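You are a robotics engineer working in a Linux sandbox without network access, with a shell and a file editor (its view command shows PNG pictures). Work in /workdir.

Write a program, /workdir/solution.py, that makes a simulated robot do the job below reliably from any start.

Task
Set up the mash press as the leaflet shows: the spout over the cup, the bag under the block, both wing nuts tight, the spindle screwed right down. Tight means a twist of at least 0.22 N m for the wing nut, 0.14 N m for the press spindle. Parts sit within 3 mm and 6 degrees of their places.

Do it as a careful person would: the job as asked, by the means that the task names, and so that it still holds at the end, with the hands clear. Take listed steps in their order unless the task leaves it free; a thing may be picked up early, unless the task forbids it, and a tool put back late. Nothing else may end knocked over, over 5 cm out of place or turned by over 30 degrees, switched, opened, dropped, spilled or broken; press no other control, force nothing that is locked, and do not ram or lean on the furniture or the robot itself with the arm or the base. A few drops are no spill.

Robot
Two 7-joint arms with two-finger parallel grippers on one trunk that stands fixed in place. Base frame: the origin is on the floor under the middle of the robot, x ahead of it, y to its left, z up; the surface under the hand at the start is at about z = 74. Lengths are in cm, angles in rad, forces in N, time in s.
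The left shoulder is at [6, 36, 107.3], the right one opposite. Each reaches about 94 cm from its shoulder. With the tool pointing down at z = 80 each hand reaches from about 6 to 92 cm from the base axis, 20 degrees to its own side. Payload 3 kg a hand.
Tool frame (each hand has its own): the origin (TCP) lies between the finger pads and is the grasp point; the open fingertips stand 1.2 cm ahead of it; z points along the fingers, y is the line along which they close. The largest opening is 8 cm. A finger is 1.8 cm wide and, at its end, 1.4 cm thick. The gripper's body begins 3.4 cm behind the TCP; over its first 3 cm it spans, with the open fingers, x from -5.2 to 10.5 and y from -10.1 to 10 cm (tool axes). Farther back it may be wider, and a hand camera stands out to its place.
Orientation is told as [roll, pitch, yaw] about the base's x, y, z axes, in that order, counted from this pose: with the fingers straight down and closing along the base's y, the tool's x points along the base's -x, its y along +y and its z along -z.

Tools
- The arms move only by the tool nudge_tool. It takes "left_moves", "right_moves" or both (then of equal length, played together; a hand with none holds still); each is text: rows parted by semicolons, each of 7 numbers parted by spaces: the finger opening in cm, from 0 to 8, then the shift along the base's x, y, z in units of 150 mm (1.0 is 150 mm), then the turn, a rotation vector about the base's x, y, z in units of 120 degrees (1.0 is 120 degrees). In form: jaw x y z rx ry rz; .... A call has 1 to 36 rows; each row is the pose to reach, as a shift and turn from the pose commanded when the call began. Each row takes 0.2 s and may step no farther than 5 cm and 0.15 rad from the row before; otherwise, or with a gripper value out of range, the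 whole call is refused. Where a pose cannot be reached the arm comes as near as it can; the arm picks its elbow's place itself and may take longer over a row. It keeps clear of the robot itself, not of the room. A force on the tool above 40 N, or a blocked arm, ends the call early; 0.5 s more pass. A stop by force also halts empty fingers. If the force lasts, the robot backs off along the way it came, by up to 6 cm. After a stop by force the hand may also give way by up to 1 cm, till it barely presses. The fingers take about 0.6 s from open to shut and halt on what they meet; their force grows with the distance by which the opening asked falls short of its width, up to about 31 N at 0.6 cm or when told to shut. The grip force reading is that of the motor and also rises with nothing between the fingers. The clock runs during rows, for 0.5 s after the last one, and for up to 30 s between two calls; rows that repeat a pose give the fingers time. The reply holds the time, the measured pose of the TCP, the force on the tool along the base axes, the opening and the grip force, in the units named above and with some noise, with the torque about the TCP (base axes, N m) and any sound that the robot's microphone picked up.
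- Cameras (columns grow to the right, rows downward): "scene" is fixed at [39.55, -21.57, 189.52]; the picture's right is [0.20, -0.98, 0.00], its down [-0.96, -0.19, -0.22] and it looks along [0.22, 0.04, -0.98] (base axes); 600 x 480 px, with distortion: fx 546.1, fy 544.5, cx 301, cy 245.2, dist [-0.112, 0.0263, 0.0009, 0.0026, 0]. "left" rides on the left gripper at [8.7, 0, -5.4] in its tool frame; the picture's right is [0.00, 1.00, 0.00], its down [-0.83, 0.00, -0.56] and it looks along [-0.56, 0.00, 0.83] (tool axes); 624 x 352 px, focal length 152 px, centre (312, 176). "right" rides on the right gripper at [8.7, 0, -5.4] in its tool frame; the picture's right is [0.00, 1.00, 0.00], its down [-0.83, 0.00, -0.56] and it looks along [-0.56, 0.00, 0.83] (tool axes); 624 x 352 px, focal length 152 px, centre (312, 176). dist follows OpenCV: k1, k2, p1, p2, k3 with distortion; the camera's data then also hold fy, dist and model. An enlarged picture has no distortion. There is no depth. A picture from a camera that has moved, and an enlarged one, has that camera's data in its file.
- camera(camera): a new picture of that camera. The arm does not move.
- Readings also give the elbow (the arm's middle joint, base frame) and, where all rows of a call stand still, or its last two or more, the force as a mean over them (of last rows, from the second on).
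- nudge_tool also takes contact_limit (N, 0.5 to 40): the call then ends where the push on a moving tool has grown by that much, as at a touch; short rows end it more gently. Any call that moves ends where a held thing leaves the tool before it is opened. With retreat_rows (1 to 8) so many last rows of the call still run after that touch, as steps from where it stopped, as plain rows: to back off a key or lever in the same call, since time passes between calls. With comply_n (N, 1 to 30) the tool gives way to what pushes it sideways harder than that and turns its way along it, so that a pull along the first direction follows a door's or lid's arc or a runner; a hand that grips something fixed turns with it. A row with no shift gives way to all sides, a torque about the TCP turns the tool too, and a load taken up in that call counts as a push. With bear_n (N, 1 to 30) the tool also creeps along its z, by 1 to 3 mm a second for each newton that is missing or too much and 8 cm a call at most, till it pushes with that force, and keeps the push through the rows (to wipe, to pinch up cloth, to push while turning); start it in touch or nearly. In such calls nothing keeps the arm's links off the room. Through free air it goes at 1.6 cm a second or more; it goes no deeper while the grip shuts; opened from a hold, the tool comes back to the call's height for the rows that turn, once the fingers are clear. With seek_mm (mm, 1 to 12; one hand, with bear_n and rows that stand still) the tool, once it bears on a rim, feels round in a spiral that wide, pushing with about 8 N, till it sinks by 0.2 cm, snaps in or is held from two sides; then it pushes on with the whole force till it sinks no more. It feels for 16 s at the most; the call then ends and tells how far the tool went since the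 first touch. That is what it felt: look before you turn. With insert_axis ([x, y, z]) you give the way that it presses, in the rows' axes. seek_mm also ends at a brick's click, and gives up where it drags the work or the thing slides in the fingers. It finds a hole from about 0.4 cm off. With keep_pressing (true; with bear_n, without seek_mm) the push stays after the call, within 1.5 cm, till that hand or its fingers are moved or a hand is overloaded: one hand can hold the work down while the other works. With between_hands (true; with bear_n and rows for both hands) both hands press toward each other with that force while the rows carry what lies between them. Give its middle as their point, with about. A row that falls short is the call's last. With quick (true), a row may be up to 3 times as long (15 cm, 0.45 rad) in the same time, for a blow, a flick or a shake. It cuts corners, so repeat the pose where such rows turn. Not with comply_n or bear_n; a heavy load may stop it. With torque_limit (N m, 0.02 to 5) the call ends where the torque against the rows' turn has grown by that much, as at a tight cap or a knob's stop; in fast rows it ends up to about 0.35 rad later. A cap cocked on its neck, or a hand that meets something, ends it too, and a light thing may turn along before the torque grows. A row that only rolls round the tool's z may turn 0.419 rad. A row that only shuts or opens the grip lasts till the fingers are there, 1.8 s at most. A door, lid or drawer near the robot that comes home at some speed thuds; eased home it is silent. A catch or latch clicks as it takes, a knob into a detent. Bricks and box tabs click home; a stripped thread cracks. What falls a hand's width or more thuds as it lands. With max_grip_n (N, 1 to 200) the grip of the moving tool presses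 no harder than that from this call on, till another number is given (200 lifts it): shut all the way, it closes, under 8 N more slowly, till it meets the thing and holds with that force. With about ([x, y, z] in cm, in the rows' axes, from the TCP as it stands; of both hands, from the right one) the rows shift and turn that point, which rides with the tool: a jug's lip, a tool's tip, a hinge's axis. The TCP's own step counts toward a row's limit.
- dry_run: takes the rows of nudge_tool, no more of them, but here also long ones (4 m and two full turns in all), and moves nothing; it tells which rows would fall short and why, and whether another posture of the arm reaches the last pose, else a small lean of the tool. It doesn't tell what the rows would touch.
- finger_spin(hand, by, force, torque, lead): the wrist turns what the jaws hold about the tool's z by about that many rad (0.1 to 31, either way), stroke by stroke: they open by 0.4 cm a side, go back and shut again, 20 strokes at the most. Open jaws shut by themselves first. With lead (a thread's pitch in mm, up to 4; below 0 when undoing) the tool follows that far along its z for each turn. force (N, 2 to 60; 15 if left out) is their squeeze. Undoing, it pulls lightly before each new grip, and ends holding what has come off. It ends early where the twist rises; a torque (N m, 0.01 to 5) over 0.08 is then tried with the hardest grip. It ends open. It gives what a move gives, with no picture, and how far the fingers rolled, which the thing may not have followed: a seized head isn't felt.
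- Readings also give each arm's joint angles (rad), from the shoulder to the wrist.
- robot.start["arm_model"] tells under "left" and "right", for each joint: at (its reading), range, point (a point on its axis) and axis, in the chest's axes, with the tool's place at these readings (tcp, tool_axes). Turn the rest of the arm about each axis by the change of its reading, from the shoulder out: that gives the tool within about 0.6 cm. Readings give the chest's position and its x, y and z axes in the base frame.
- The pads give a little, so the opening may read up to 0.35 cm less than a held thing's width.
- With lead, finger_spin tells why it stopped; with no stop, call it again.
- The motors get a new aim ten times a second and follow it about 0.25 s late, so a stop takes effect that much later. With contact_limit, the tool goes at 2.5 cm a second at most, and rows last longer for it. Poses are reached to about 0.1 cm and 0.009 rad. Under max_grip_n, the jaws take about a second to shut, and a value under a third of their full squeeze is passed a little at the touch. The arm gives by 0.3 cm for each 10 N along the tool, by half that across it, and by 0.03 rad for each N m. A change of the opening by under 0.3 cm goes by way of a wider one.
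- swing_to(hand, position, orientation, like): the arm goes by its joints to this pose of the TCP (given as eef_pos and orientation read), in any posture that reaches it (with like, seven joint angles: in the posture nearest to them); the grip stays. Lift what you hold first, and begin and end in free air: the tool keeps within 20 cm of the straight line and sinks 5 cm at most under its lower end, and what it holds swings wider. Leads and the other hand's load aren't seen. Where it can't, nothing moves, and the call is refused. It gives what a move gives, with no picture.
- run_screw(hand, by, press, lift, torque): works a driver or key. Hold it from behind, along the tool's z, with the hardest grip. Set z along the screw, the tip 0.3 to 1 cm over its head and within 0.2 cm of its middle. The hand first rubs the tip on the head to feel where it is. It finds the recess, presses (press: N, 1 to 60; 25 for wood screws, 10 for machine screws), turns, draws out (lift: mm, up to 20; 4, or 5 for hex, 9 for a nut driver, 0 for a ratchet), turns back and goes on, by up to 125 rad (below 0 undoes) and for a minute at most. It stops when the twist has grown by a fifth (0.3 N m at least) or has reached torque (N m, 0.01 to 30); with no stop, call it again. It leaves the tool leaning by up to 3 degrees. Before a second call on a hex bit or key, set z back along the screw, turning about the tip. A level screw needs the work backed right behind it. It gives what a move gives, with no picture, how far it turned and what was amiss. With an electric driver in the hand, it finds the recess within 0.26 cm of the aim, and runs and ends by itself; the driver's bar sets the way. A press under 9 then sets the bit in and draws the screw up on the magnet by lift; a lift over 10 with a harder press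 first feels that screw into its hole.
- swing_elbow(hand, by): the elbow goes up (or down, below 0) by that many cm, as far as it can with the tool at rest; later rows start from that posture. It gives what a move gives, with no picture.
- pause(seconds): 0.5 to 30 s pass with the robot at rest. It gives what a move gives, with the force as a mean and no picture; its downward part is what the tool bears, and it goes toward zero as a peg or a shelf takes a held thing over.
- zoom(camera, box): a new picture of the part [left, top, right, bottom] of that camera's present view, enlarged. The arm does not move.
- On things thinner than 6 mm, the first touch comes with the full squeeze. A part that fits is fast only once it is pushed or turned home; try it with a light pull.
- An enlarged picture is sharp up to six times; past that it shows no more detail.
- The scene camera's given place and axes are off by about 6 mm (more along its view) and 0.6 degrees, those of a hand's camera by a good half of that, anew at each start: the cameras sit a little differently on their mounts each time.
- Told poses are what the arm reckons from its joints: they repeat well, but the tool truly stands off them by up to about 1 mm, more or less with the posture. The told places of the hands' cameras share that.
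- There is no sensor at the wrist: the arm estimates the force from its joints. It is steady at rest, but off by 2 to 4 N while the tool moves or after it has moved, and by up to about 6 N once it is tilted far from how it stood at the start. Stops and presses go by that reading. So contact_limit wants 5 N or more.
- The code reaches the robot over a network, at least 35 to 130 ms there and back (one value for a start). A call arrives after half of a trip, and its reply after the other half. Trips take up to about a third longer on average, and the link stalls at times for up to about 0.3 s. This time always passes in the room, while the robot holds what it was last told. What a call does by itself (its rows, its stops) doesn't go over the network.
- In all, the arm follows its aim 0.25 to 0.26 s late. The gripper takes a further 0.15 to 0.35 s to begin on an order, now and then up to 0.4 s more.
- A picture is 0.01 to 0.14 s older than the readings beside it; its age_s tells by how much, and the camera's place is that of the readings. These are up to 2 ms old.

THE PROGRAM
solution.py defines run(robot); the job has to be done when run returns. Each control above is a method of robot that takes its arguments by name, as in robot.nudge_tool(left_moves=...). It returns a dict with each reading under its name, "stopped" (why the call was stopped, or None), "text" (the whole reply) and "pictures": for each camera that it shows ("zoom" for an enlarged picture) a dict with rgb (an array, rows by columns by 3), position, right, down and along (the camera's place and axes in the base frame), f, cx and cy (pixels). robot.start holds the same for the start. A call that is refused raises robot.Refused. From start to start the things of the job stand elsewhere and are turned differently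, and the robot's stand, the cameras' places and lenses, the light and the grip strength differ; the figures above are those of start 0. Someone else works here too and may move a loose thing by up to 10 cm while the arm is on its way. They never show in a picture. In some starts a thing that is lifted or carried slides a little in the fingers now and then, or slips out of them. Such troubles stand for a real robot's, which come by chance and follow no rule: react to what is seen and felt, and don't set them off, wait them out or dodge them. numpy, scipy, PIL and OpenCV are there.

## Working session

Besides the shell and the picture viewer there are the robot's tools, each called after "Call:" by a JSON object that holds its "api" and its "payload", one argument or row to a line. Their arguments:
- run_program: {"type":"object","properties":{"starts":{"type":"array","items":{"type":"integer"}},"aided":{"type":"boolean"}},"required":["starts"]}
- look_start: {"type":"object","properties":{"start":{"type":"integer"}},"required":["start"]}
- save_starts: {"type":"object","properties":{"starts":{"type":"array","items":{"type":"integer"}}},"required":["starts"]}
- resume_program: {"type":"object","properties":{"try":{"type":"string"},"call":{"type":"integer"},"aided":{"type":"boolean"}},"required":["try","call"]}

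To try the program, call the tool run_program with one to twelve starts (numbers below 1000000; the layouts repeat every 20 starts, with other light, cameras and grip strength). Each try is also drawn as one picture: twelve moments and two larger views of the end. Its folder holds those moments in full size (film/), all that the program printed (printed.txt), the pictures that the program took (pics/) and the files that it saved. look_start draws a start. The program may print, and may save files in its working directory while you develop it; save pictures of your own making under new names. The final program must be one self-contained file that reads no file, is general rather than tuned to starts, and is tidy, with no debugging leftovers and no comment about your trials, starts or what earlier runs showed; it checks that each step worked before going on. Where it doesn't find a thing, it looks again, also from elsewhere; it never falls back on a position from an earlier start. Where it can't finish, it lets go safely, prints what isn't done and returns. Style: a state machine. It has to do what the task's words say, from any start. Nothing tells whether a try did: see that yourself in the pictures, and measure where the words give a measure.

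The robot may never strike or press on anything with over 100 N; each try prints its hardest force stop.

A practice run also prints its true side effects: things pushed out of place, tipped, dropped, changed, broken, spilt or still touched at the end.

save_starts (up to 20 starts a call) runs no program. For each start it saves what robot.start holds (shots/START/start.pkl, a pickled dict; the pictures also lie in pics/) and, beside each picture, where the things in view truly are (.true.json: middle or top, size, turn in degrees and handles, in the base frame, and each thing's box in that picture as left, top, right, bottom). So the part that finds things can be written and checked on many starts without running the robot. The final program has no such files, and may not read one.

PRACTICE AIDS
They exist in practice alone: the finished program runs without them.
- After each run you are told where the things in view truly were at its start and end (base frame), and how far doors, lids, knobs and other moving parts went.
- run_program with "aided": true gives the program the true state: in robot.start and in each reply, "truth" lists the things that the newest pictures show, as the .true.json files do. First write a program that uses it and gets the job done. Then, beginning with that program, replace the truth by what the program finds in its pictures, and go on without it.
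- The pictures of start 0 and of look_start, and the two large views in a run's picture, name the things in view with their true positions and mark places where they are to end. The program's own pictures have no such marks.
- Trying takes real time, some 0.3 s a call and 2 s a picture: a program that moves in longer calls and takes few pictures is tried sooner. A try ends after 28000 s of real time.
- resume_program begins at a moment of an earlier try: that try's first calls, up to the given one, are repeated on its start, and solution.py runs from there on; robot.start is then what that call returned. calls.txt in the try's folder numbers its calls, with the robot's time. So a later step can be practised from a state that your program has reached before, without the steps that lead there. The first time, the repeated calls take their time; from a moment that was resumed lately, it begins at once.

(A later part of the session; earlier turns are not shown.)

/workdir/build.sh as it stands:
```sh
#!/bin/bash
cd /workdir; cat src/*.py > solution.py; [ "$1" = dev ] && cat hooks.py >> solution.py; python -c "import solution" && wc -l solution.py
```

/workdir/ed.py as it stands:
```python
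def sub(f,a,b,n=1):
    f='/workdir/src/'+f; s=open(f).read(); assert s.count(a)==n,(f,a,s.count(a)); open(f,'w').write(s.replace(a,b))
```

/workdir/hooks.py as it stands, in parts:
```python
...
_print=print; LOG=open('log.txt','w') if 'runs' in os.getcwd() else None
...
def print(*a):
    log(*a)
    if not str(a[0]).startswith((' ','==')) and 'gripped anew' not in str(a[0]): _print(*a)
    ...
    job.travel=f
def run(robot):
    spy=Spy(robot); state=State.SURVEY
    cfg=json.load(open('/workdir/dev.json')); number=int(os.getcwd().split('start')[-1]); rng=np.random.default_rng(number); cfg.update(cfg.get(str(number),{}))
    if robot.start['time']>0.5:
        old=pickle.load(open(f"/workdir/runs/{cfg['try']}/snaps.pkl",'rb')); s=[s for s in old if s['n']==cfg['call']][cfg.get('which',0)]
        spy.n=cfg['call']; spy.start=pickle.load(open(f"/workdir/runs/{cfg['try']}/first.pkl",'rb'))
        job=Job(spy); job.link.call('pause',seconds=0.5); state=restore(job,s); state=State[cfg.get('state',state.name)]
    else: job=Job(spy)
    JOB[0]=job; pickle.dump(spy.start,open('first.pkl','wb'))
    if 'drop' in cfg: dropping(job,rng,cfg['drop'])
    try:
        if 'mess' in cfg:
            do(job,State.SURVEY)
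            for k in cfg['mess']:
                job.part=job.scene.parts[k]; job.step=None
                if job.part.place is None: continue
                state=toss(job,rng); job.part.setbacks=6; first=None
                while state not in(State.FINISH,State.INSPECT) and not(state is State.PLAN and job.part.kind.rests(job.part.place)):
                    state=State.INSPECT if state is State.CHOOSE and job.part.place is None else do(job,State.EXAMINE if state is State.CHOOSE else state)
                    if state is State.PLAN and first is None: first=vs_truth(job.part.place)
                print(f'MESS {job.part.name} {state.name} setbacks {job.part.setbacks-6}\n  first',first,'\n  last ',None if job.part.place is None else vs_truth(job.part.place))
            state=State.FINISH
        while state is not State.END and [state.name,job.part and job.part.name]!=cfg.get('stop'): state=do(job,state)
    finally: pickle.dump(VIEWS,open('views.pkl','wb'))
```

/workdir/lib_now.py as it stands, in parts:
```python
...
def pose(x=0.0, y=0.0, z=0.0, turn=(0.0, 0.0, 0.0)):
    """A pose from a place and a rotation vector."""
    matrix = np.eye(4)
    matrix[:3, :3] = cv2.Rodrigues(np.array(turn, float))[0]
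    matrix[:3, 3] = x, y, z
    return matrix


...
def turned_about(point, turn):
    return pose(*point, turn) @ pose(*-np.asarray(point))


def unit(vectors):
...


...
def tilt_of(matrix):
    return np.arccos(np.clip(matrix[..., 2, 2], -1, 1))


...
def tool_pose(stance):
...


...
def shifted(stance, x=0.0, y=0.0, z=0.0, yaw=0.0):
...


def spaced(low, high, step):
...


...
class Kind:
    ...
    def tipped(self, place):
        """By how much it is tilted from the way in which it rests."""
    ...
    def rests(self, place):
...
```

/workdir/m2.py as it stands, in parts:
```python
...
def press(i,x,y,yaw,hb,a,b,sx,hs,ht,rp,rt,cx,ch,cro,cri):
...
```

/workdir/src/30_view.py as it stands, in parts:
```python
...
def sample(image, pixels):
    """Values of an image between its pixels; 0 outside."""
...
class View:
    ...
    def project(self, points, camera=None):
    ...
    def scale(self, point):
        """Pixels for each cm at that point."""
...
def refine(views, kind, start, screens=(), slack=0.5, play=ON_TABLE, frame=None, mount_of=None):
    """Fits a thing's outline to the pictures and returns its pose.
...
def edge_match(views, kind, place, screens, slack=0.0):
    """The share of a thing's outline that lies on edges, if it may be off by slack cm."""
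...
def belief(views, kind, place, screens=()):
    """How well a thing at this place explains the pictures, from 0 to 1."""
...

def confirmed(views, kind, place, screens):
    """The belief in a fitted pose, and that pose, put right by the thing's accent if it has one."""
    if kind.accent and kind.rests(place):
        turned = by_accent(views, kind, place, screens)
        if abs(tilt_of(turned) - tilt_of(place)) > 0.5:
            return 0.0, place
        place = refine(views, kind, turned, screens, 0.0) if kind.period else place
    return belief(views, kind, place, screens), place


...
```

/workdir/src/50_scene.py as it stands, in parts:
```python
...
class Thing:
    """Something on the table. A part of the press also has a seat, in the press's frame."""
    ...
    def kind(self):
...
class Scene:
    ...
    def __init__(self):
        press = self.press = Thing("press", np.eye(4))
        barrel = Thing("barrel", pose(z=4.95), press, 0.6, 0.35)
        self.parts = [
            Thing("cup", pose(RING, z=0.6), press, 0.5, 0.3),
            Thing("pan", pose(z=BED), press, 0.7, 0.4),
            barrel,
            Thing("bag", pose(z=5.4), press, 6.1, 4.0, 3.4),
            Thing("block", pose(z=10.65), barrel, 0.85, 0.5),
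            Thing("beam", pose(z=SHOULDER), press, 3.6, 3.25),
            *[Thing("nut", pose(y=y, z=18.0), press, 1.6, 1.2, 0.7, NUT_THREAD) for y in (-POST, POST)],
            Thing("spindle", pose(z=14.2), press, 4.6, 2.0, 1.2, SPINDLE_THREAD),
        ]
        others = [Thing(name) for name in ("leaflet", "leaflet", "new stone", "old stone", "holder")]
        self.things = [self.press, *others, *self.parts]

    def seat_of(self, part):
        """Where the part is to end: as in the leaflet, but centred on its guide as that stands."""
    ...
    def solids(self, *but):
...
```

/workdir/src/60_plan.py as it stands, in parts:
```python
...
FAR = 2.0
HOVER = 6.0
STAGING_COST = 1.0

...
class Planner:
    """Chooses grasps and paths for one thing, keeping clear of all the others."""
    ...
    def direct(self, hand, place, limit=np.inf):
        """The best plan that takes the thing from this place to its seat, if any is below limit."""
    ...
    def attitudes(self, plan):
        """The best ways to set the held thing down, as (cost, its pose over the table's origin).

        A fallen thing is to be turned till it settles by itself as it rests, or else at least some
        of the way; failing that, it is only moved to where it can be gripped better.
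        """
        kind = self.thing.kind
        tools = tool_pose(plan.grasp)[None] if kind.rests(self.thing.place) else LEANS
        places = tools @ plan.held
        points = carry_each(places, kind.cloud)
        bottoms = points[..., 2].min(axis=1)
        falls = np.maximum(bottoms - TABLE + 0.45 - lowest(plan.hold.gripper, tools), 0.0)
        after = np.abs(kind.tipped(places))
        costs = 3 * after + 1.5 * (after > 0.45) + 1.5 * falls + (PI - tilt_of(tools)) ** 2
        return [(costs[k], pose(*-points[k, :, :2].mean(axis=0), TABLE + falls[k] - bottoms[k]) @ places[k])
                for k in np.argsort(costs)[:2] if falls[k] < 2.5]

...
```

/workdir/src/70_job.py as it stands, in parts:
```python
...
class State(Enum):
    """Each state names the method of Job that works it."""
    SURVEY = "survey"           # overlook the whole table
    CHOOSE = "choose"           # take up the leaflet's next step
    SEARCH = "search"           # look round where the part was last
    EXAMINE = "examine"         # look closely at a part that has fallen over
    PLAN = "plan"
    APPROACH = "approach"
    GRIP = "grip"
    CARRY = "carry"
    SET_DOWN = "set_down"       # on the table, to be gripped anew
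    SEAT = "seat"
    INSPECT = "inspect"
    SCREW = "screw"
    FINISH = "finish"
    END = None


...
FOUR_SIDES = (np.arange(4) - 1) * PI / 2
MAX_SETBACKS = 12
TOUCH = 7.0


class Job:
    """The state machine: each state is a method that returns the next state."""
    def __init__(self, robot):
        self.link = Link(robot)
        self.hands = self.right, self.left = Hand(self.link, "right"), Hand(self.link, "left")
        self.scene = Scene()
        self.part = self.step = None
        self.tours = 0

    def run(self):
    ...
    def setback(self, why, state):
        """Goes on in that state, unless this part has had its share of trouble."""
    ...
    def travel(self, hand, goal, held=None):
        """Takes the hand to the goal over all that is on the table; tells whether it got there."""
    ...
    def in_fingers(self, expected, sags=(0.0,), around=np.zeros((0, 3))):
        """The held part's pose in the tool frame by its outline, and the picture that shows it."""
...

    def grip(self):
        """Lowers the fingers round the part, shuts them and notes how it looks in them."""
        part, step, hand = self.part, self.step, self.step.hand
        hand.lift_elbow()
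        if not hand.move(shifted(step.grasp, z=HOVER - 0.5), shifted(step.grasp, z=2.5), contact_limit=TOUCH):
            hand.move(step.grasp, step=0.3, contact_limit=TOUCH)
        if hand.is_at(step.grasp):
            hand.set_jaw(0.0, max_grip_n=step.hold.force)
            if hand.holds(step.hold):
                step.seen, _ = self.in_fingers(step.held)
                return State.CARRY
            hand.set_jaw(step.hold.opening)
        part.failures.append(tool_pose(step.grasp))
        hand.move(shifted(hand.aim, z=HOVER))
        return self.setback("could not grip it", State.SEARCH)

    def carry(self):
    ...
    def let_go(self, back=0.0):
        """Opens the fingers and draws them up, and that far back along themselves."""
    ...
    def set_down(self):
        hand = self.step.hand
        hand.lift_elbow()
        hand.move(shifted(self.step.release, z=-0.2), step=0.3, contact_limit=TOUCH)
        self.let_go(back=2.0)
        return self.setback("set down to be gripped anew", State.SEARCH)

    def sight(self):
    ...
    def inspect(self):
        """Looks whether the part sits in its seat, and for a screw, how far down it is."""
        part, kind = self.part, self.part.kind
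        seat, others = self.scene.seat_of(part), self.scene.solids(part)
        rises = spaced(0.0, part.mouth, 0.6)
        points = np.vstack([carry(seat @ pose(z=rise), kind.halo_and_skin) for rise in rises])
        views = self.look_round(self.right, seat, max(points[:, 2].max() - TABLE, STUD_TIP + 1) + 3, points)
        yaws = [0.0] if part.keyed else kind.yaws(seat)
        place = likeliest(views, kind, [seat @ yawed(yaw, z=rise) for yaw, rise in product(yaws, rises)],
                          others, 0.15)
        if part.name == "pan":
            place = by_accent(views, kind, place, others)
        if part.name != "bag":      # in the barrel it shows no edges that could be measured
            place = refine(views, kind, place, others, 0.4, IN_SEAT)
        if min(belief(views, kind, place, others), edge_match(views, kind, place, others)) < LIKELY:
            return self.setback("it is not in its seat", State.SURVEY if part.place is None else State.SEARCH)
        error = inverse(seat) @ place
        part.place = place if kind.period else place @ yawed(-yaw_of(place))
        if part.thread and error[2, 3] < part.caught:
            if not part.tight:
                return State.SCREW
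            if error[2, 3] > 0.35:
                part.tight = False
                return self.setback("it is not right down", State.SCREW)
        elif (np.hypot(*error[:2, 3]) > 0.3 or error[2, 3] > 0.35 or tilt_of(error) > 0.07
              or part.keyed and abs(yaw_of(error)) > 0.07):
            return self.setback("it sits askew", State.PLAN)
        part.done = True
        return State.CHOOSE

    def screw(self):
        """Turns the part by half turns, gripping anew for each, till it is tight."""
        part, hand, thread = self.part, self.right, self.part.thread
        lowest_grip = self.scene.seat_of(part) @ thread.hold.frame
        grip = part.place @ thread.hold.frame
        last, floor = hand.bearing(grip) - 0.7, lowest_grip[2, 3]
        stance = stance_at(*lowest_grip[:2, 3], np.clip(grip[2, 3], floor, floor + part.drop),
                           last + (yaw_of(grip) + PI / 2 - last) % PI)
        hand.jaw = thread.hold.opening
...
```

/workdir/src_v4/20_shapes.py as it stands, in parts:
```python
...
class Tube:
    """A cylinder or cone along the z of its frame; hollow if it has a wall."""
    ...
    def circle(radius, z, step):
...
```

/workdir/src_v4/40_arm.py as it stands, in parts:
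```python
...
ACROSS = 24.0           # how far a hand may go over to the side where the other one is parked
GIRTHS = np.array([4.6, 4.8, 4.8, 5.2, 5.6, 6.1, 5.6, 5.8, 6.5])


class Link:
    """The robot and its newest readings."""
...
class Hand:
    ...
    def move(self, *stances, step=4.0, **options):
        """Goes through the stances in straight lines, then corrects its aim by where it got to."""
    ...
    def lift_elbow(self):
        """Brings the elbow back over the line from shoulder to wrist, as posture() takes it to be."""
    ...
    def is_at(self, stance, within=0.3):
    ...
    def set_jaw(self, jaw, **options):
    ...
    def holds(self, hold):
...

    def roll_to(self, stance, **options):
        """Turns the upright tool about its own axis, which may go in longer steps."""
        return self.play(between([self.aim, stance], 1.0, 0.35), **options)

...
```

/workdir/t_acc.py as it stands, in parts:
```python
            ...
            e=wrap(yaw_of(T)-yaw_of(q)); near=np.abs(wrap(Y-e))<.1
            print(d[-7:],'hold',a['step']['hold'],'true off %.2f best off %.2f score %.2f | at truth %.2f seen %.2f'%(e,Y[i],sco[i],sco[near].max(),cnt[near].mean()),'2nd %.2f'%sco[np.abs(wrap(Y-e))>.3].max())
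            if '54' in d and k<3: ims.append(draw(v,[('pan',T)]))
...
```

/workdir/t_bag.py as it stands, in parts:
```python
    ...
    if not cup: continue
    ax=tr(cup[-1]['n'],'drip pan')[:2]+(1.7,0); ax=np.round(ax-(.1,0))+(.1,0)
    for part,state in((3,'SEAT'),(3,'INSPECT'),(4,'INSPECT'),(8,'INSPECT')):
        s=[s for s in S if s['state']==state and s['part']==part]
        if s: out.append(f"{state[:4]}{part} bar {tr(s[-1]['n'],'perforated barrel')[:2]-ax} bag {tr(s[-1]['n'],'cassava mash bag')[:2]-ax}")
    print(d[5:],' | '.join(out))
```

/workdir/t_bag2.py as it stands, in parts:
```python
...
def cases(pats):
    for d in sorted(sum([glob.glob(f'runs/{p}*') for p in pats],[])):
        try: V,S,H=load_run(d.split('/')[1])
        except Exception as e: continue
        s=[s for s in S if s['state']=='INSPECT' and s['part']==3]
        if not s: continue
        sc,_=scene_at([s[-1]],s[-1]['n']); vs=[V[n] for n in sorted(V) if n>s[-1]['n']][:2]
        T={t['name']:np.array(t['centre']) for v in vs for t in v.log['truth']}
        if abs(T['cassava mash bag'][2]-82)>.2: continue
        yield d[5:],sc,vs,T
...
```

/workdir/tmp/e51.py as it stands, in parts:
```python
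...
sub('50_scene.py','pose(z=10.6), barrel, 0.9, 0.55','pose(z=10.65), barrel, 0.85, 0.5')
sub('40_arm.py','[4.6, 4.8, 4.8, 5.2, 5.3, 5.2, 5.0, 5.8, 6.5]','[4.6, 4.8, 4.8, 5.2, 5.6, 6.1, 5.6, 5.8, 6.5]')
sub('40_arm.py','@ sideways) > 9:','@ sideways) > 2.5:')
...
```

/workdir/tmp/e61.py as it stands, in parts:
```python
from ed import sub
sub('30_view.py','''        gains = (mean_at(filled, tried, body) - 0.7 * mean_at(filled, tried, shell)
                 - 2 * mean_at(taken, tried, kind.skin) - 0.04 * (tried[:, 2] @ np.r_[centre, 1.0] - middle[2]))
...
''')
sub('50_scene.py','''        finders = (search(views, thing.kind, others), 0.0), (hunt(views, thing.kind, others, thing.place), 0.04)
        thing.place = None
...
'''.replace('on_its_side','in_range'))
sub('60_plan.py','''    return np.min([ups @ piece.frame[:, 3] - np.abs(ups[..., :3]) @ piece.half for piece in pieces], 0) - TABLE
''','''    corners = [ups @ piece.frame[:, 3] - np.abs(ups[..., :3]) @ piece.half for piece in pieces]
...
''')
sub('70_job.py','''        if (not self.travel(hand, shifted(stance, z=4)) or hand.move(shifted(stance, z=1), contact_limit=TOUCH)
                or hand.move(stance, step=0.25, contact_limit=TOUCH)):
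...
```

```bash
cd /workdir && cat ed.py && cat > tmp/e62.py <<'E'
from ed import sub
sub('60_plan.py','''        A fallen thing is to be turned till it settles by itself as it rests, or else at least some
        of the way; failing that, it is only moved to where it can be gripped better.
''','''        A fallen thing is to be turned till it settles by itself as it rests. Failing that, it is
        laid squarely on its side, where it stays and can be gripped better.
''')
sub('60_plan.py','''        after = np.abs(kind.tipped(places))
        costs = 3 * after + 1.5 * (after > 0.45) + 1.5 * falls + (PI - tilt_of(tools)) ** 2
''','''        before, after = abs(kind.tipped(self.thing.place)), np.abs(kind.tipped(places))
        costs = np.where(after < 0.7, 3 * after + 1.5 * (after > 0.45),
                         11 - 3 * np.clip(before, PI / 2, 2.2) + 3 * np.abs(after - PI / 2))
        costs += 1.5 * falls + (PI - tilt_of(tools)) ** 2
''')
sub('30_view.py','''def confirmed(''','''def by_shading(views, place):
    """The pose of the bag in the barrel, where its top is a bright disc that fades at the rim."""
    run = spaced(-0.6, 0.6, 0.03)
    shifts, total = np.array(list(product(run, run, [0.0]))), 0.0
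    for view in views:
        level = cv2.GaussianBlur(np.float32(view.rgb).mean(axis=2), (0, 0), 0.08 * view.scale(place[:3, 3]))
        for radius, sign in ((2.2, 1), (2.65, -1)):
            ring = carry(place, Tube.circle(radius, 4.9, 0.3)[0])
            total += sign * sample(level, view.project(ring + shifts[:, None])).mean(axis=1)
    return pose(*shifts[np.argmax(total)]) @ place if views else place


def confirmed(''')
sub('50_scene.py','''        barrel = Thing("barrel"''','''        barrel = self.barrel = Thing("barrel"''')
sub('70_job.py','''    SCREW = "screw"
''','''    CENTRE = "centre"           # the bag in the barrel
    SCREW = "screw"
''')
sub('70_job.py','''        self.tours = 0
''','''        self.tours = self.centrings = 0
''')
sub('70_job.py','''    def grip(self):
        """Lowers the fingers round the part, shuts them and notes how it looks in them."""
        part, step, hand = self.part, self.step, self.step.hand
        hand.lift_elbow()
        if not hand.move(shifted(step.grasp, z=HOVER - 0.5), shifted(step.grasp, z=2.5), contact_limit=TOUCH):
            hand.move(step.grasp, step=0.3, contact_limit=TOUCH)
        if hand.is_at(step.grasp):
            hand.set_jaw(0.0, max_grip_n=step.hold.force)
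            if hand.holds(step.hold):
                step.seen, _ = self.in_fingers(step.held)
                return State.CARRY
            hand.set_jaw(step.hold.opening)
        part.failures.append(tool_pose(step.grasp))
''','''    def grip(self):
        """Takes hold of the part and notes how it looks in the fingers."""
        part, step, hand = self.part, self.step, self.step.hand
        if hand.take(step.grasp, step.hold):
            step.seen, _ = self.in_fingers(step.held)
            return State.CARRY
        part.failures.append(tool_pose(step.grasp))
''')
sub('40_arm.py','''    def roll_to(self''','''    def take(self, grasp, hold):
        """Lowers the open fingers round a thing and shuts them; tells whether they hold it."""
        self.lift_elbow()
        if not self.move(shifted(grasp, z=HOVER - 0.5), shifted(grasp, z=2.5), contact_limit=TOUCH):
            self.move(grasp, step=0.3, contact_limit=TOUCH)
        if self.is_at(grasp):
            self.set_jaw(0.0, max_grip_n=hold.force)
            if self.holds(hold):
                return True
            self.set_jaw(hold.opening)
        return False

    def roll_to(self''')
sub('40_arm.py','''GIRTHS = np.array([4.6, 4.8, 4.8, 5.2, 5.6, 6.1, 5.6, 5.8, 6.5])
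''','''GIRTHS = np.array([4.6, 4.8, 4.8, 5.2, 5.6, 6.1, 5.6, 5.8, 6.5])
HOVER = 6.0             # how high over a grasp the hand stops to look
TOUCH = 7.0             # the push that counts as a touch
''')
sub('60_plan.py','''HOVER = 6.0
''','')
sub('70_job.py','''MAX_SETBACKS = 12
TOUCH = 7.0
''','''MAX_SETBACKS = 20
''')
sub('70_job.py','''        self.let_go(back=2.0)
''','''        self.let_go(back=2.0)
        self.part.failures.append(tool_pose(self.step.grasp))       # so as not to go round in circles
''')
sub('70_job.py','''        if part.name != "bag":      # in the barrel it shows no edges that could be measured
            place = refine(views, kind, place, others, 0.4, IN_SEAT)
''','''        if part.name == "bag":
            place = by_shading(views, place)
        else:
            place = refine(views, kind, place, others, 0.4, IN_SEAT)
''')
sub('70_job.py','''        elif (np.hypot(*error[:2, 3]) > 0.3''','''        elif part.name == "bag" and error[2, 3] < 0.35:
            if self.off_centre(views) > 0.24 and self.centrings < 3:
                return self.setback("it lies off the middle", State.CENTRE)
        elif (np.hypot(*error[:2, 3]) > 0.3''')
sub('70_job.py','''    def screw(self):''','''    def off_centre(self, views):
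        """Measures the barrel anew; tells how far its axis, the bag's and the press's are apart."""
        barrel = self.scene.barrel
        barrel.place = refine(views, barrel.kind, barrel.place, self.scene.solids(barrel), 0.2, SLIDING)
        axes = np.array([thing.place[:2, 3] for thing in (self.scene.press, barrel, self.part)])
        return np.linalg.norm(axes - np.roll(axes, 1, axis=0), axis=1).max()

    def centre(self):
        """Shifts the barrel aside on the pan and back, so that its wall pushes the bag to the middle."""
        hand, barrel = self.right, self.scene.barrel
        axis, step = self.scene.press.place[:2, 3], Planner(self.scene, barrel).direct(hand, barrel.place)
        self.centrings += 1
        if step:
            hand.jaw = step.hold.opening
            if self.travel(hand, shifted(step.grasp, z=HOVER)) and hand.take(step.grasp, step.hold):
                middle = shifted(step.grasp, *axis - barrel.place[:2, 3])
                hand.move(shifted(middle, *0.25 * unit(axis - self.part.place[:2, 3])), contact_limit=TOUCH)
                hand.move(middle, contact_limit=TOUCH)
                hand.set_jaw(step.hold.opening)
            hand.move(shifted(hand.aim, z=HOVER))
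        return State.INSPECT

    def screw(self):''')
E
PYTHONPATH=. python3 tmp/e62.py && grep -n "def circle" -A10 src/20_shapes.py && cat > t_bag4.py <<'E'
from t_bag2 import *
for d,sc,vs,T in cases(sys.argv[1:]):
    bag=sc.parts[3]; b=sc.barrel; bag.place=by_shading(vs,sc.seat_of(bag)); b0=b.place.copy()
    job=types.SimpleNamespace(scene=sc,part=bag); off=Job.off_centre(job,vs); P=sc.press.place[:2,3]; ax=np.round(T['drip pan'][:2]+(1.7,0)-(.1,0))+(.1,0)
    k=bag.kind; o=sc.solids(bag)
    print(d,'bag',bag.place[:2,3]-P,'true',T['cassava mash bag'][:2]-ax,'| barrel',b0[:2,3]-P,b.place[:2,3]-P,'true',T['perforated barrel'][:2]-ax,'off %.2f'%off,'bel %.2f %.2f'%(belief(vs,k,bag.place,o),edge_match(vs,k,bag.place,o)),'was %.2f'%edge_match(vs,k,sc.seat_of(bag),o))
E
python3 t_bag4.py 045 046 047 049
```

```text
def sub(f,a,b,n=1):
    f='/workdir/src/'+f; s=open(f).read(); assert s.count(a)==n,(f,a,s.count(a)); open(f,'w').write(s.replace(a,b))
95:    def circle(radius, z, step):
96-        angles = centred(0, 2 * PI, min(step / radius, 0.7))
97-        cos, sin = np.cos(angles), np.sin(angles)
98-        return np.c_[radius * cos, radius * sin, z + 0 * cos], np.c_[-sin, cos, 0 * cos]
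99-
100-    def outline(self, eye, step):
101-        low, high = -self.half[2], self.half[2]
102-        for z, inset in product((low, high), {0, self.wall or 0}):
103-            yield self.circle(self.radius(z) - inset, z, step)
104-        cosine = (self.radii.mean() + self.slope * eye[2]) / np.hypot(*eye[:2])
105-        if abs(cosine) < 1:
045_start31 bag [-0.03  0.03] true [-0.1  0. ] | barrel [0.12 0.06] [0.15 0.09] true [0.1 0. ] off 0.19 bel 0.52 0.76 was 0.76
045_start32 bag [-0.03  0.12] true [-0.1  0.1] | barrel [0.02 0.11] [0.07 0.14] true [0.  0.1] off 0.16 bel 0.61 0.75 was 0.81
045_start35 bag [0.03 0.09] true [0.1 0.1] | barrel [0.03 0.09] [0.06 0.12] true [0.  0.1] off 0.14 bel 0.58 0.79 was 0.80
045_start36 bag [-0.03  0.03] true [-0.2  0. ] | barrel [0.07 0.04] [0.12 0.05] true [0. 0.] off 0.16 bel 0.60 0.74 was 0.76
045_start37 bag [0.03 0.03] true [0. 0.] | barrel [0.12 0.07] [0.14 0.08] true [0. 0.] off 0.17 bel 0.61 0.78 was 0.79
045_start39 bag [0.03 0.12] true [0.  0.1] | barrel [0.05 0.12] [0.09 0.13] true [0.  0.1] off 0.16 bel 0.59 0.75 was 0.81
045_start42 bag [-0.03  0.21] true [-0.1  0.2] | barrel [0.02 0.13] [0.05 0.15] true [0.  0.1] off 0.21 bel 0.62 0.78 was 0.81
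045_start45 bag [0.   0.09] true [0.  0.1] | barrel [0.07 0.19] [0.09 0.22] true [0.  0.2] off 0.23 bel 0.61 0.74 was 0.74
046_start40 bag [-0.03  0.06] true [-0.1  0. ] | barrel [0.07 0.1 ] [0.09 0.08] true [0. 0.] off 0.12 bel 0.59 0.75 was 0.76
046_start41 bag [-0.03  0.06] true [-0.1  0.1] | barrel [0.12 0.02] [0.11 0.03] true [0.  0.1] off 0.14 bel 0.61 0.77 was 0.81
046_start44 bag [0.15 0.21] true [0.1 0.2] | barrel [0.06 0.01] [0.14 0.1 ] true [0.  0.1] off 0.26 bel 0.53 0.77 was 0.74
046_start46 bag [-0.06  0.12] true [-0.1  0.1] | barrel [-0.01  0.02] [-0.03  0.04] true [-0.1  0. ] off 0.13 bel 0.56 0.76 was 0.80
046_start47 bag [-0.09  0.03] true [-0.1  0.1] | barrel [0.06 0.03] [0.03 0.04] true [0.  0.1] off 0.13 bel 0.58 0.76 was 0.79
046_start49 bag [-0.06  0.03] true [-0.1  0. ] | barrel [ 0.04 -0.03] [ 0.04 -0.03] true [0. 0.] off 0.12 bel 0.58 0.75 was 0.75
047_start23 bag [ 0.   -0.03] true [ 0.  -0.1] | barrel [ 0.08 -0.08] [ 0.08 -0.1 ] true [ 0.  -0.1] off 0.13 bel 0.59 0.80 was 0.79
047_start27 bag [0.   0.06] true [0. 0.] | barrel [0.04 0.02] [0.03 0.04] true [0. 0.] off 0.06 bel 0.62 0.79 was 0.80
047_start28 bag [0.21 0.33] true [0.3 0.4] | barrel [0.05 0.  ] [0.15 0.18] true [0.1 0.1] off 0.39 bel 0.49 0.78 was 0.70
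047_start29 bag [-0.09  0.  ] true [-0.1  0. ] | barrel [ 0.02 -0.01] [0.03 0.  ] true [0. 0.] off 0.12 bel 0.60 0.77 was 0.79
047_start30 bag [0.06 0.06] true [0.1 0.1] | barrel [ 0.14 -0.07] [ 0.15 -0.06] true [ 0.1 -0.1] off 0.16 bel 0.62 0.80 was 0.80
047_start33 bag [0.06 0.09] true [0.1 0.2] | barrel [0.07 0.07] [0.09 0.06] true [0.  0.1] off 0.11 bel 0.56 0.78 was 0.82
047_start34 bag [0.   0.06] true [-0.1  0.1] | barrel [ 0.04 -0.01] [ 0.02 -0.02] true [-0.1  0. ] off 0.09 bel 0.59 0.73 was 0.76
047_start38 bag [0.03 0.09] true [0.  0.1] | barrel [0.11 0.05] [0.1  0.08] true [0. 0.] off 0.12 bel 0.60 0.76 was 0.77
049_start105 bag [-0.03  0.03] true [0. 0.] | barrel [0.05 0.07] [0.01 0.07] true [-0.1  0. ] off 0.07 bel 0.61 0.80 was 0.78
049_start111 bag [0.   0.09] true [0. 0.] | barrel [ 0.05 -0.01] [0.05 0.  ] true [0. 0.] off 0.10 bel 0.60 0.80 was 0.81
049_start48 bag [0. 0.] true [0. 0.] | barrel [0.07 0.02] [0.1  0.05] true [0. 0.] off 0.11 bel 0.60 0.77 was 0.77
049_start51 bag [-0.06  0.06] true [-0.1  0. ] | barrel [-0.   -0.03] [-0.   -0.03] true [-0.1  0. ] off 0.11 bel 0.59 0.81 was 0.81
049_start57 bag [-0.03  0.12] true [-0.1  0.1] | barrel [0.03 0.02] [0.06 0.03] true [0.  0.1] off 0.12 bel 0.60 0.78 was 0.82
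049_start63 bag [-0.12  0.  ] true [-0.2  0. ] | barrel [-0.03  0.02] [-0.01  0.02] true [-0.1  0. ] off 0.12 bel 0.60 0.78 was 0.78
049_start66 bag [0.   0.03] true [0.  0.1] | barrel [0.05 0.05] [0.06 0.04] true [0.  0.1] off 0.07 bel 0.58 0.77 was 0.77
```

```bash
cd /workdir && python3 - <<'E'
s=open('hooks.py').read()
s=s.replace("def run(robot):\n    spy","""def tilting(job,rng):
    sight=job.sight
    def f():
        held=sight()
        if job.part.name!='bag': return held
        a=rng.uniform(0,7); return held@turned_about(2.6*UP,.045*np.array([np.cos(a),np.sin(a),0]))
    job.sight=f
_off=Job.off_centre
def off_centre(self,views):
    r=_off(self,views); P=self.scene.press.place[:2,3]
    _print('off %.2f'%r,self.part.place[:2,3]-P,self.scene.barrel.place[:2,3]-P,[(t['name'][-4:],t['centre'][:2]) for t in self.link.robot.truth or [] if t['name'] in('cassava mash bag','perforated barrel','drip pan')]); return r
Job.off_centre=off_centre
def run(robot):
    spy""")
s=s.replace("    if 'drop' in cfg","    if 'tilt' in cfg: tilting(job,rng)\n    if 'drop' in cfg")
s=s.replace("job.part.setbacks=6; first","job.part.setbacks=12; first").replace("{job.part.setbacks-6}","{job.part.setbacks-12}")
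open('hooks.py','w').write(s)
E
python3 - <<'E'
import json
c={str(k):{"tilt":1,"stop":["PLAN","beam"]} for k in (55,56,58,59)}
c.update({str(k):{"mess":[6,7,6,7]} for k in (60,61,62,65)})
json.dump(c,open('/workdir/dev.json','w'))
E
./build.sh dev
```

```text
2048 solution.py
```

Call:
{"api": "run_program", "payload": {
  "starts": [55,56,58,59,60,61,62,65],
  "aided": true
}}

```text
start 55: the program ran to its end; ended at 361 s after 183 calls; force stops 0; side effects: none; picture: runs/056_start55/film.png
truly, at the start (base frame, cm): drip cup middle [48.7, -9.8, 75.8], turned -139.0 degrees; drip pan middle [61.2, 8.8, 75.0], turned 27.0 degrees; perforated barrel middle [78.7, -17.3, 77.3], turned 169.0 degrees; cassava mash bag middle [83.6, 8.1, 76.6], turned 95.0 degrees; pressing block middle [76.3, -38.6, 75.8], turned -135.0 degrees; cross beam middle [40.0, -44.9, 75.4], turned 127.0 degrees; wing nut middle [48.9, -31.2, 75.2], turned -153.0 degrees; wing nut middle [63.6, -42.3, 75.2], turned 173.0 degrees; press spindle middle [84.2, -47.5, 75.5], turned -7.0 degrees; new millstone middle [59.6, -62.5, 76.5], turned -80.0 degrees; spindle holder middle [73.1, -48.5, 75.8], turned -90.0 degrees
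truly, at the end (base frame, cm): drip cup middle [57.1, -18.9, 76.4], turned 176.0 degrees; drip pan middle [65.4, -18.9, 79.5], turned -91.0 degrees; perforated barrel middle [67.0, -19.0, 82.2], turned -101.0 degrees; cassava mash bag middle [67.1, -19.2, 82.0], turned -15.0 degrees; pressing block middle [67.0, -19.1, 86.4], turned -31.0 degrees; cross beam middle [40.0, -44.9, 75.4], turned 127.0 degrees; wing nut middle [48.9, -31.2, 75.2], turned -153.0 degrees; wing nut middle [63.6, -42.3, 75.2], turned 173.0 degrees; press spindle middle [84.2, -47.5, 75.5], turned -7.0 degrees; leaflet middle [94.4, -19.0, 87.3], turned -90.0 degrees; spindle holder middle [73.1, -48.5, 75.8], turned -90.0 degrees
off 0.24 [-0.03 -0.24] [ 0.03 -0.13] [(' pan', [65.4, -19.0]), ('rrel', [67.1, -19.1]), (' bag', [67.1, -19.3])]
bag: it lies off the middle
off 0.17 [-0.09 -0.15] [-0.04 -0.02] [(' pan', [65.3, -18.9]), ('rrel', [67.0, -19.0]), (' bag', [67.1, -19.2])]

start 56: the program ran to its end; ended at 382 s after 182 calls; force stops 0; side effects: none; picture: runs/056_start56/film.png
truly, at the start (base frame, cm): drip cup middle [44.9, -11.9, 75.8], turned 172.0 degrees; drip pan middle [55.1, 15.6, 75.0], turned 22.0 degrees; perforated barrel middle [71.5, 7.4, 77.3], turned 146.0 degrees; cassava mash bag middle [73.3, 24.8, 76.6], turned -56.0 degrees; pressing block middle [77.9, -33.8, 75.8], turned -105.0 degrees; cross beam middle [56.3, -36.0, 75.4], turned -76.0 degrees; wing nut middle [54.5, -17.5, 75.2], turned -121.0 degrees; wing nut middle [64.2, -36.7, 75.2], turned 53.0 degrees; press spindle middle [88.9, -41.5, 75.5], turned -34.0 degrees
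truly, at the end (base frame, cm): drip cup middle [62.0, -14.0, 76.4], turned 123.0 degrees; drip pan middle [70.4, -14.0, 79.5], turned -91.0 degrees; perforated barrel middle [72.0, -14.0, 82.2], turned 146.0 degrees; cassava mash bag middle [71.7, -14.1, 82.0], turned -94.0 degrees; pressing block middle [72.1, -14.0, 86.4], turned -153.0 degrees; cross beam middle [56.3, -36.0, 75.4], turned -76.0 degrees; wing nut middle [54.5, -17.5, 75.2], turned -121.0 degrees; wing nut middle [64.2, -36.7, 75.2], turned 53.0 degrees; press spindle middle [88.9, -41.5, 75.5], turned -34.0 degrees; leaflet middle [98.8, -11.6, 87.3], turned -88.0 degrees; spindle holder middle [78.0, -43.5, 75.8], turned -90.0 degrees
cup: it is not where it was
off 0.21 [-0.18  0.  ] [0.02 0.07] [(' pan', [70.4, -14.0]), ('rrel', [72.0, -14.0]), (' bag', [71.7, -14.1])]

start 58: the program ran to its end; ended at 384 s after 178 calls; force stops 0; side effects: none; picture: runs/056_start58/film.png
truly, at the start (base frame, cm): drip cup middle [58.0, 2.8, 75.8], turned -140.0 degrees; drip pan middle [61.0, 18.5, 75.0], turned 33.0 degrees; perforated barrel middle [75.8, 7.0, 77.3], turned 116.0 degrees; cassava mash bag middle [88.1, 15.5, 76.6], turned -72.0 degrees; pressing block middle [81.1, -30.3, 75.8], turned 12.0 degrees; cross beam middle [52.3, -12.0, 75.4], turned -56.0 degrees; wing nut middle [62.1, -34.7, 75.2], turned -154.0 degrees; wing nut middle [58.8, -40.7, 75.2], turned -94.0 degrees; press spindle middle [93.8, -42.2, 75.5], turned -43.0 degrees
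truly, at the end (base frame, cm): drip cup middle [62.1, -14.0, 76.4], turned 174.0 degrees; drip pan middle [70.3, -14.1, 79.5], turned -92.0 degrees; perforated barrel middle [72.1, -14.1, 82.2], turned 150.0 degrees; cassava mash bag middle [72.2, -13.9, 82.0], turned 169.0 degrees; pressing block middle [72.1, -14.0, 86.4], turned -37.0 degrees; cross beam middle [52.3, -12.0, 75.4], turned -56.0 degrees; wing nut middle [62.1, -34.7, 75.2], turned -154.0 degrees; wing nut middle [58.8, -40.7, 75.2], turned -94.0 degrees; press spindle middle [93.8, -42.2, 75.5], turned -43.0 degrees; leaflet middle [99.4, -14.0, 87.3], turned -90.0 degrees; spindle holder middle [78.1, -43.5, 75.8], turned -90.0 degrees
off 0.32 [0.12 0.3 ] [0.16 0.13] [(' pan', [70.4, -13.9]), ('rrel', [72.2, -13.9]), (' bag', [72.2, -13.7])]
bag: it lies off the middle
off 0.19 [0.   0.12] [ 0.03 -0.07] [(' pan', [70.3, -14.1]), ('rrel', [72.0, -14.1]), (' bag', [72.1, -13.9])]

start 59: the program ran to its end; ended at 352 s after 170 calls; force stops 0; side effects: none; picture: runs/056_start59/film.png
truly, at the start (base frame, cm): drip cup middle [55.1, -2.6, 75.8], turned -141.0 degrees; drip pan middle [52.0, 13.8, 75.0], turned -94.0 degrees; perforated barrel middle [82.4, -26.6, 77.3], turned 66.0 degrees; cassava mash bag middle [74.2, 18.8, 76.6], turned 143.0 degrees; pressing block middle [76.2, -38.9, 75.8], turned -44.0 degrees; cross beam middle [59.9, -40.2, 75.4], turned -92.0 degrees; wing nut middle [66.9, -34.8, 75.2], turned 82.0 degrees; wing nut middle [69.8, -48.6, 75.2], turned -92.0 degrees; press spindle middle [83.5, -45.5, 75.5], turned 21.0 degrees; new millstone middle [64.6, -62.5, 76.5], turned -80.0 degrees; thumb nut middle [58.1, -72.5, 74.8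], turned 90.0 degrees
truly, at the end (base frame, cm): drip cup middle [62.0, -19.0, 76.4], turned 174.0 degrees; drip pan middle [70.4, -19.0, 79.5], turned -92.0 degrees; perforated barrel middle [72.0, -19.0, 82.2], turned 141.0 degrees; cassava mash bag middle [71.9, -18.8, 82.0], turned 102.0 degrees; pressing block middle [72.0, -19.0, 86.4], turned 23.0 degrees; cross beam middle [59.9, -40.2, 75.4], turned -92.0 degrees; wing nut middle [66.9, -34.8, 75.2], turned 82.0 degrees; wing nut middle [69.8, -48.6, 75.2], turned -92.0 degrees; press spindle middle [83.5, -45.5, 75.5], turned 21.0 degrees; leaflet middle [99.4, -19.0, 87.3], turned -90.0 degrees; spindle holder middle [78.1, -48.5, 75.8], turned -90.0 degrees
off 0.19 [-0.12  0.15] [-0.03  0.03] [(' pan', [70.4, -19.0]), ('rrel', [72.0, -19.0]), (' bag', [71.9, -18.8])]

start 60: the program ran to its end; ended at 591 s after 249 calls; force stops 0; side effects: none; picture: runs/056_start60/film.png
truly, at the start (base frame, cm): drip cup middle [55.3, -14.2, 75.8], turned -124.0 degrees; drip pan middle [48.5, 3.6, 75.0], turned -102.0 degrees; perforated barrel middle [73.6, 9.4, 77.3], turned -120.0 degrees; cassava mash bag middle [86.4, 17.8, 76.6], turned -116.0 degrees; pressing block middle [80.3, -33.4, 75.8], turned -52.0 degrees; cross beam middle [56.5, -31.0, 75.4], turned -66.0 degrees; wing nut middle [69.5, -30.9, 75.2], turned -88.0 degrees; wing nut middle [64.6, -44.7, 75.2], turned 72.0 degrees; press spindle middle [92.8, -42.0, 75.5], turned 46.0 degrees
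truly, at the end (base frame, cm): drip cup middle [55.3, -14.2, 75.8], turned -124.0 degrees; drip pan middle [48.5, 3.6, 75.0], turned -102.0 degrees; perforated barrel middle [73.6, 9.4, 77.3], turned -120.0 degrees; cassava mash bag middle [86.4, 17.8, 76.6], turned -116.0 degrees; pressing block middle [80.3, -33.4, 75.8], turned -52.0 degrees; cross beam middle [56.5, -31.0, 75.4], turned -66.0 degrees; wing nut middle [44.3, -36.1, 75.2], turned 75.0 degrees; wing nut middle [48.2, -48.3, 75.2], turned 45.0 degrees; press spindle middle [92.8, -42.0, 75.5], turned 46.0 degrees
MESS nut PLAN setbacks 0
  first [ 46.67 -48.26  75.2 ] tilt 0.0 | true [46.7, -48.3, 75.2] yaw 101.0 tilt 0 err [-0.03  0.04  0.  ] 
  last  [ 46.67 -48.26  75.2 ] tilt 0.0 | true [46.7, -48.3, 75.2] yaw 101.0 tilt 0 err [-0.03  0.04  0.  ]
MESS nut PLAN setbacks 1
  first [ 41.7  -28.35  74.97] tilt 89.7 | true [41.7, -28.4, 74.9] yaw 11.0 tilt 90 err [0.   0.05 0.07] 
  last  [ 42.42 -33.1   75.2 ] tilt 0.0 | true [42.4, -33.1, 75.2] yaw 150.0 tilt 0 err [ 0.02 -0.    0.  ]
MESS nut PLAN setbacks 1
  first [ 49.94 -47.71  74.95] tilt 88.3 | true [49.9, -47.7, 74.9] yaw -78.0 tilt 90 err [ 0.04 -0.01  0.05] 
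  last  [ 48.21 -48.32  75.2 ] tilt 0.0 | true [48.2, -48.3, 75.2] yaw 45.0 tilt 0 err [ 0.01 -0.02  0.  ]
MESS nut PLAN setbacks 1
  first [ 43.9  -36.27  75.01] tilt 89.6 | true [43.8, -36.3, 74.9] yaw -142.0 tilt 90 err [0.1  0.03 0.11] 
  last  [ 44.3  -36.14  75.2 ] tilt 0.0 | true [44.3, -36.1, 75.2] yaw 75.0 tilt 0 err [-0.   -0.04  0.  ]
Not done: cup, pan, barrel, bag, block, beam, nut, nut, spindle

start 61: the program ran to its end; ended at 414 s after 169 calls; force stops 0; side effects: none; picture: runs/056_start61/film.png
truly, at the start (base frame, cm): drip cup middle [53.7, -6.7, 75.8], turned -125.0 degrees; drip pan middle [57.1, 9.5, 75.0], turned 88.0 degrees; perforated barrel middle [77.3, -3.8, 77.3], turned -83.0 degrees; cassava mash bag middle [76.3, 6.2, 76.6], turned -91.0 degrees; pressing block middle [70.5, -39.2, 75.8], turned 10.0 degrees; cross beam middle [45.0, -40.4, 75.4], turned 20.0 degrees; wing nut middle [50.3, -27.4, 75.2], turned -40.0 degrees; wing nut middle [49.7, -50.2, 75.2], turned 173.0 degrees; press spindle middle [84.7, -48.9, 75.5], turned 81.0 degrees; new millstone middle [59.6, -62.5, 76.5], turned -80.0 degrees
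truly, at the end (base frame, cm): drip cup middle [53.7, -6.7, 75.8], turned -125.0 degrees; drip pan middle [57.1, 9.5, 75.0], turned 88.0 degrees; perforated barrel middle [77.3, -3.8, 77.3], turned -83.0 degrees; cassava mash bag middle [76.3, 6.2, 76.6], turned -91.0 degrees; pressing block middle [70.5, -39.2, 75.8], turned 10.0 degrees; cross beam middle [45.0, -40.4, 75.4], turned 20.0 degrees; wing nut middle [55.8, -26.2, 75.2], turned -58.0 degrees; wing nut middle [52.2, -50.5, 75.2], turned -14.0 degrees; press spindle middle [84.7, -48.9, 75.5], turned 81.0 degrees
MESS nut PLAN setbacks 1
  first [ 44.53 -51.34  74.98] tilt 89.8 | true [44.6, -51.4, 74.9] yaw 34.0 tilt 90 err [-0.07  0.06  0.08] 
  last  [ 51.94 -50.25  75.2 ] tilt 0.0 | true [52.0, -50.3, 75.2] yaw -163.0 tilt 0 err [-0.06  0.05  0.  ]
nut: it is not where it was
MESS nut PLAN setbacks 0
  first [ 55.77 -26.16  75.2 ] tilt 0.0 | true [55.8, -26.2, 75.2] yaw -58.0 tilt 0 err [-0.03  0.04  0.  ] 
  last  [ 55.77 -26.16  75.2 ] tilt 0.0 | true [55.8, -26.2, 75.2] yaw -58.0 tilt 0 err [-0.03  0.04  0.  ]
MESS nut PLAN setbacks 1
  first [ 52.02 -46.17  74.98] tilt 88.8 | true [52.1, -46.2, 74.9] yaw -28.0 tilt 90 err [-0.08  0.03  0.08] 
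  last  [ 52.15 -50.47  75.2 ] tilt 0.0 | true [52.2, -50.5, 75.2] yaw -14.0 tilt 0 err [-0.05  0.03  0.  ]
MESS nut PLAN setbacks 0
  first None 
  last  [ 55.77 -26.16  75.2 ] tilt 0.0 | true [55.8, -26.2, 75.2] yaw -58.0 tilt 0 err [-0.03  0.04  0.  ]
Not done: cup, pan, barrel, bag, block, beam, nut, nut, spindle

start 62: the program ran to its end; ended at 437 s after 177 calls; force stops 0; side effects: none; picture: runs/056_start62/film.png
truly, at the start (base frame, cm): drip cup middle [49.6, -11.8, 75.8], turned 171.0 degrees; drip pan middle [59.7, 5.5, 75.0], turned 89.0 degrees; perforated barrel middle [78.6, -8.2, 77.3], turned 154.0 degrees; cassava mash bag middle [75.4, 2.7, 76.6], turned 70.0 degrees; pressing block middle [71.0, -37.4, 75.8], turned -77.0 degrees; cross beam middle [47.4, -42.4, 75.4], turned 126.0 degrees; wing nut middle [52.7, -27.9, 75.2], turned -92.0 degrees; wing nut middle [61.5, -38.9, 75.2], turned -110.0 degrees; press spindle middle [83.1, -49.0, 75.5], turned -161.0 degrees; new millstone middle [59.6, -62.5, 76.5], turned -80.0 degrees; spindle holder middle [73.0, -48.5, 75.8], turned -90.0 degrees
truly, at the end (base frame, cm): drip cup middle [49.6, -11.8, 75.8], turned 171.0 degrees; drip pan middle [59.7, 5.5, 75.0], turned 89.0 degrees; perforated barrel middle [78.6, -8.2, 77.3], turned 154.0 degrees; cassava mash bag middle [75.4, 2.7, 76.6], turned 70.0 degrees; pressing block middle [71.0, -37.4, 75.8], turned -77.0 degrees; cross beam middle [47.4, -42.4, 75.4], turned 126.0 degrees; wing nut middle [44.3, -0.6, 75.2], turned -137.0 degrees; wing nut middle [61.3, -42.4, 75.2], turned -107.0 degrees; press spindle middle [83.1, -49.0, 75.5], turned -161.0 degrees
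nut: no room for the fingers
MESS nut PLAN setbacks 0
  first None 
  last  [ 61.55 -38.96  75.2 ] tilt 0.0 | true [61.5, -38.9, 75.2] yaw -110.0 tilt 0 err [ 0.05 -0.06  0.  ]
MESS nut PLAN setbacks 0
  first [44.98 -0.81 75.2 ] tilt 0.0 | true [45.1, -0.7, 75.2] yaw -113.0 tilt 0 err [-0.12 -0.11  0.  ] 
  last  [44.98 -0.81 75.2 ] tilt 0.0 | true [45.1, -0.7, 75.2] yaw -113.0 tilt 0 err [-0.12 -0.11  0.  ]
MESS nut PLAN setbacks 1
  first [ 59.83 -36.2   75.04] tilt 90.0 | true [59.9, -36.2, 74.9] yaw 176.0 tilt 90 err [-0.07  0.    0.14] 
  last  [ 61.23 -42.42  75.2 ] tilt 0.0 | true [61.3, -42.4, 75.2] yaw -107.0 tilt 0 err [-0.07 -0.02  0.  ]
MESS nut PLAN setbacks 1
  first [44.6   0.81 75.01] tilt 90.1 | true [44.6, 0.9, 74.9] yaw 126.0 tilt 90 err [ 0.   -0.09  0.11] 
  last  [44.21 -0.67 75.2 ] tilt 0.0 | true [44.3, -0.6, 75.2] yaw -137.0 tilt 0 err [-0.09 -0.07  0.  ]
Not done: cup, pan, barrel, bag, block, beam, nut, nut, spindle

start 65: the program ran to its end; ended at 696 s after 295 calls; force stops 0; side effects: none; picture: runs/056_start65/film.png
truly, at the start (base frame, cm): drip cup middle [51.6, -12.2, 75.8], turned -78.0 degrees; drip pan middle [61.0, 17.3, 75.0], turned 175.0 degrees; perforated barrel middle [69.1, 2.0, 77.3], turned 97.0 degrees; cassava mash bag middle [56.0, -2.6, 76.6], turned -26.0 degrees; pressing block middle [73.1, -39.3, 75.8], turned -79.0 degrees; cross beam middle [49.0, -39.8, 75.4], turned 154.0 degrees; wing nut middle [63.5, -39.5, 75.2], turned -146.0 degrees; wing nut middle [61.9, -51.0, 75.2], turned -37.0 degrees; press spindle middle [89.6, -49.5, 75.5], turned 30.0 degrees
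truly, at the end (base frame, cm): drip cup middle [51.6, -12.2, 75.8], turned -78.0 degrees; drip pan middle [61.0, 17.3, 75.0], turned 175.0 degrees; perforated barrel middle [69.1, 2.0, 77.3], turned 97.0 degrees; cassava mash bag middle [56.0, -2.6, 76.6], turned -26.0 degrees; pressing block middle [73.1, -39.3, 75.8], turned -79.0 degrees; cross beam middle [49.0, -39.8, 75.4], turned 154.0 degrees; wing nut middle [44.5, 7.6, 75.2], turned -106.0 degrees; wing nut middle [44.5, -50.7, 75.2], turned 44.0 degrees; press spindle middle [89.6, -49.5, 75.5], turned 30.0 degrees
MESS nut PLAN setbacks 1
  first [45.4   9.08 74.9 ] tilt 89.2 | true [45.4, 9.1, 74.9] yaw 116.0 tilt 90 err [-0.   -0.02  0.  ] 
  last  [44.39  7.97 75.2 ] tilt 0.0 | true [44.4, 8.0, 75.2] yaw -104.0 tilt 0 err [-0.01 -0.03  0.  ]
MESS nut PLAN setbacks 1
  first [ 43.78 -50.11  74.99] tilt 89.5 | true [43.8, -50.1, 74.9] yaw -160.0 tilt 90 err [-0.02 -0.01  0.09] 
  last  [ 44.23 -50.36  75.2 ] tilt 0.0 | true [44.2, -50.3, 75.2] yaw 43.0 tilt 0 err [ 0.03 -0.06  0.  ]
MESS nut PLAN setbacks 1
  first [45.96  7.77 75.01] tilt 89.5 | true [45.9, 7.8, 74.9] yaw 64.0 tilt 90 err [ 0.06 -0.03  0.11] 
  last  [44.48  7.6  75.2 ] tilt 0.0 | true [44.5, 7.6, 75.2] yaw -106.0 tilt 0 err [-0.02  0.    0.  ]
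MESS nut PLAN setbacks 1
  first [ 42.38 -50.31  75.02] tilt 90.0 | true [42.4, -50.3, 74.9] yaw 131.0 tilt 90 err [-0.02 -0.01  0.12] 
  last  [ 44.47 -50.78  75.2 ] tilt 0.0 | true [44.5, -50.7, 75.2] yaw 44.0 tilt 0 err [-0.03 -0.08  0.  ]
Not done: cup, pan, barrel, bag, block, beam, nut, nut, spindle
```

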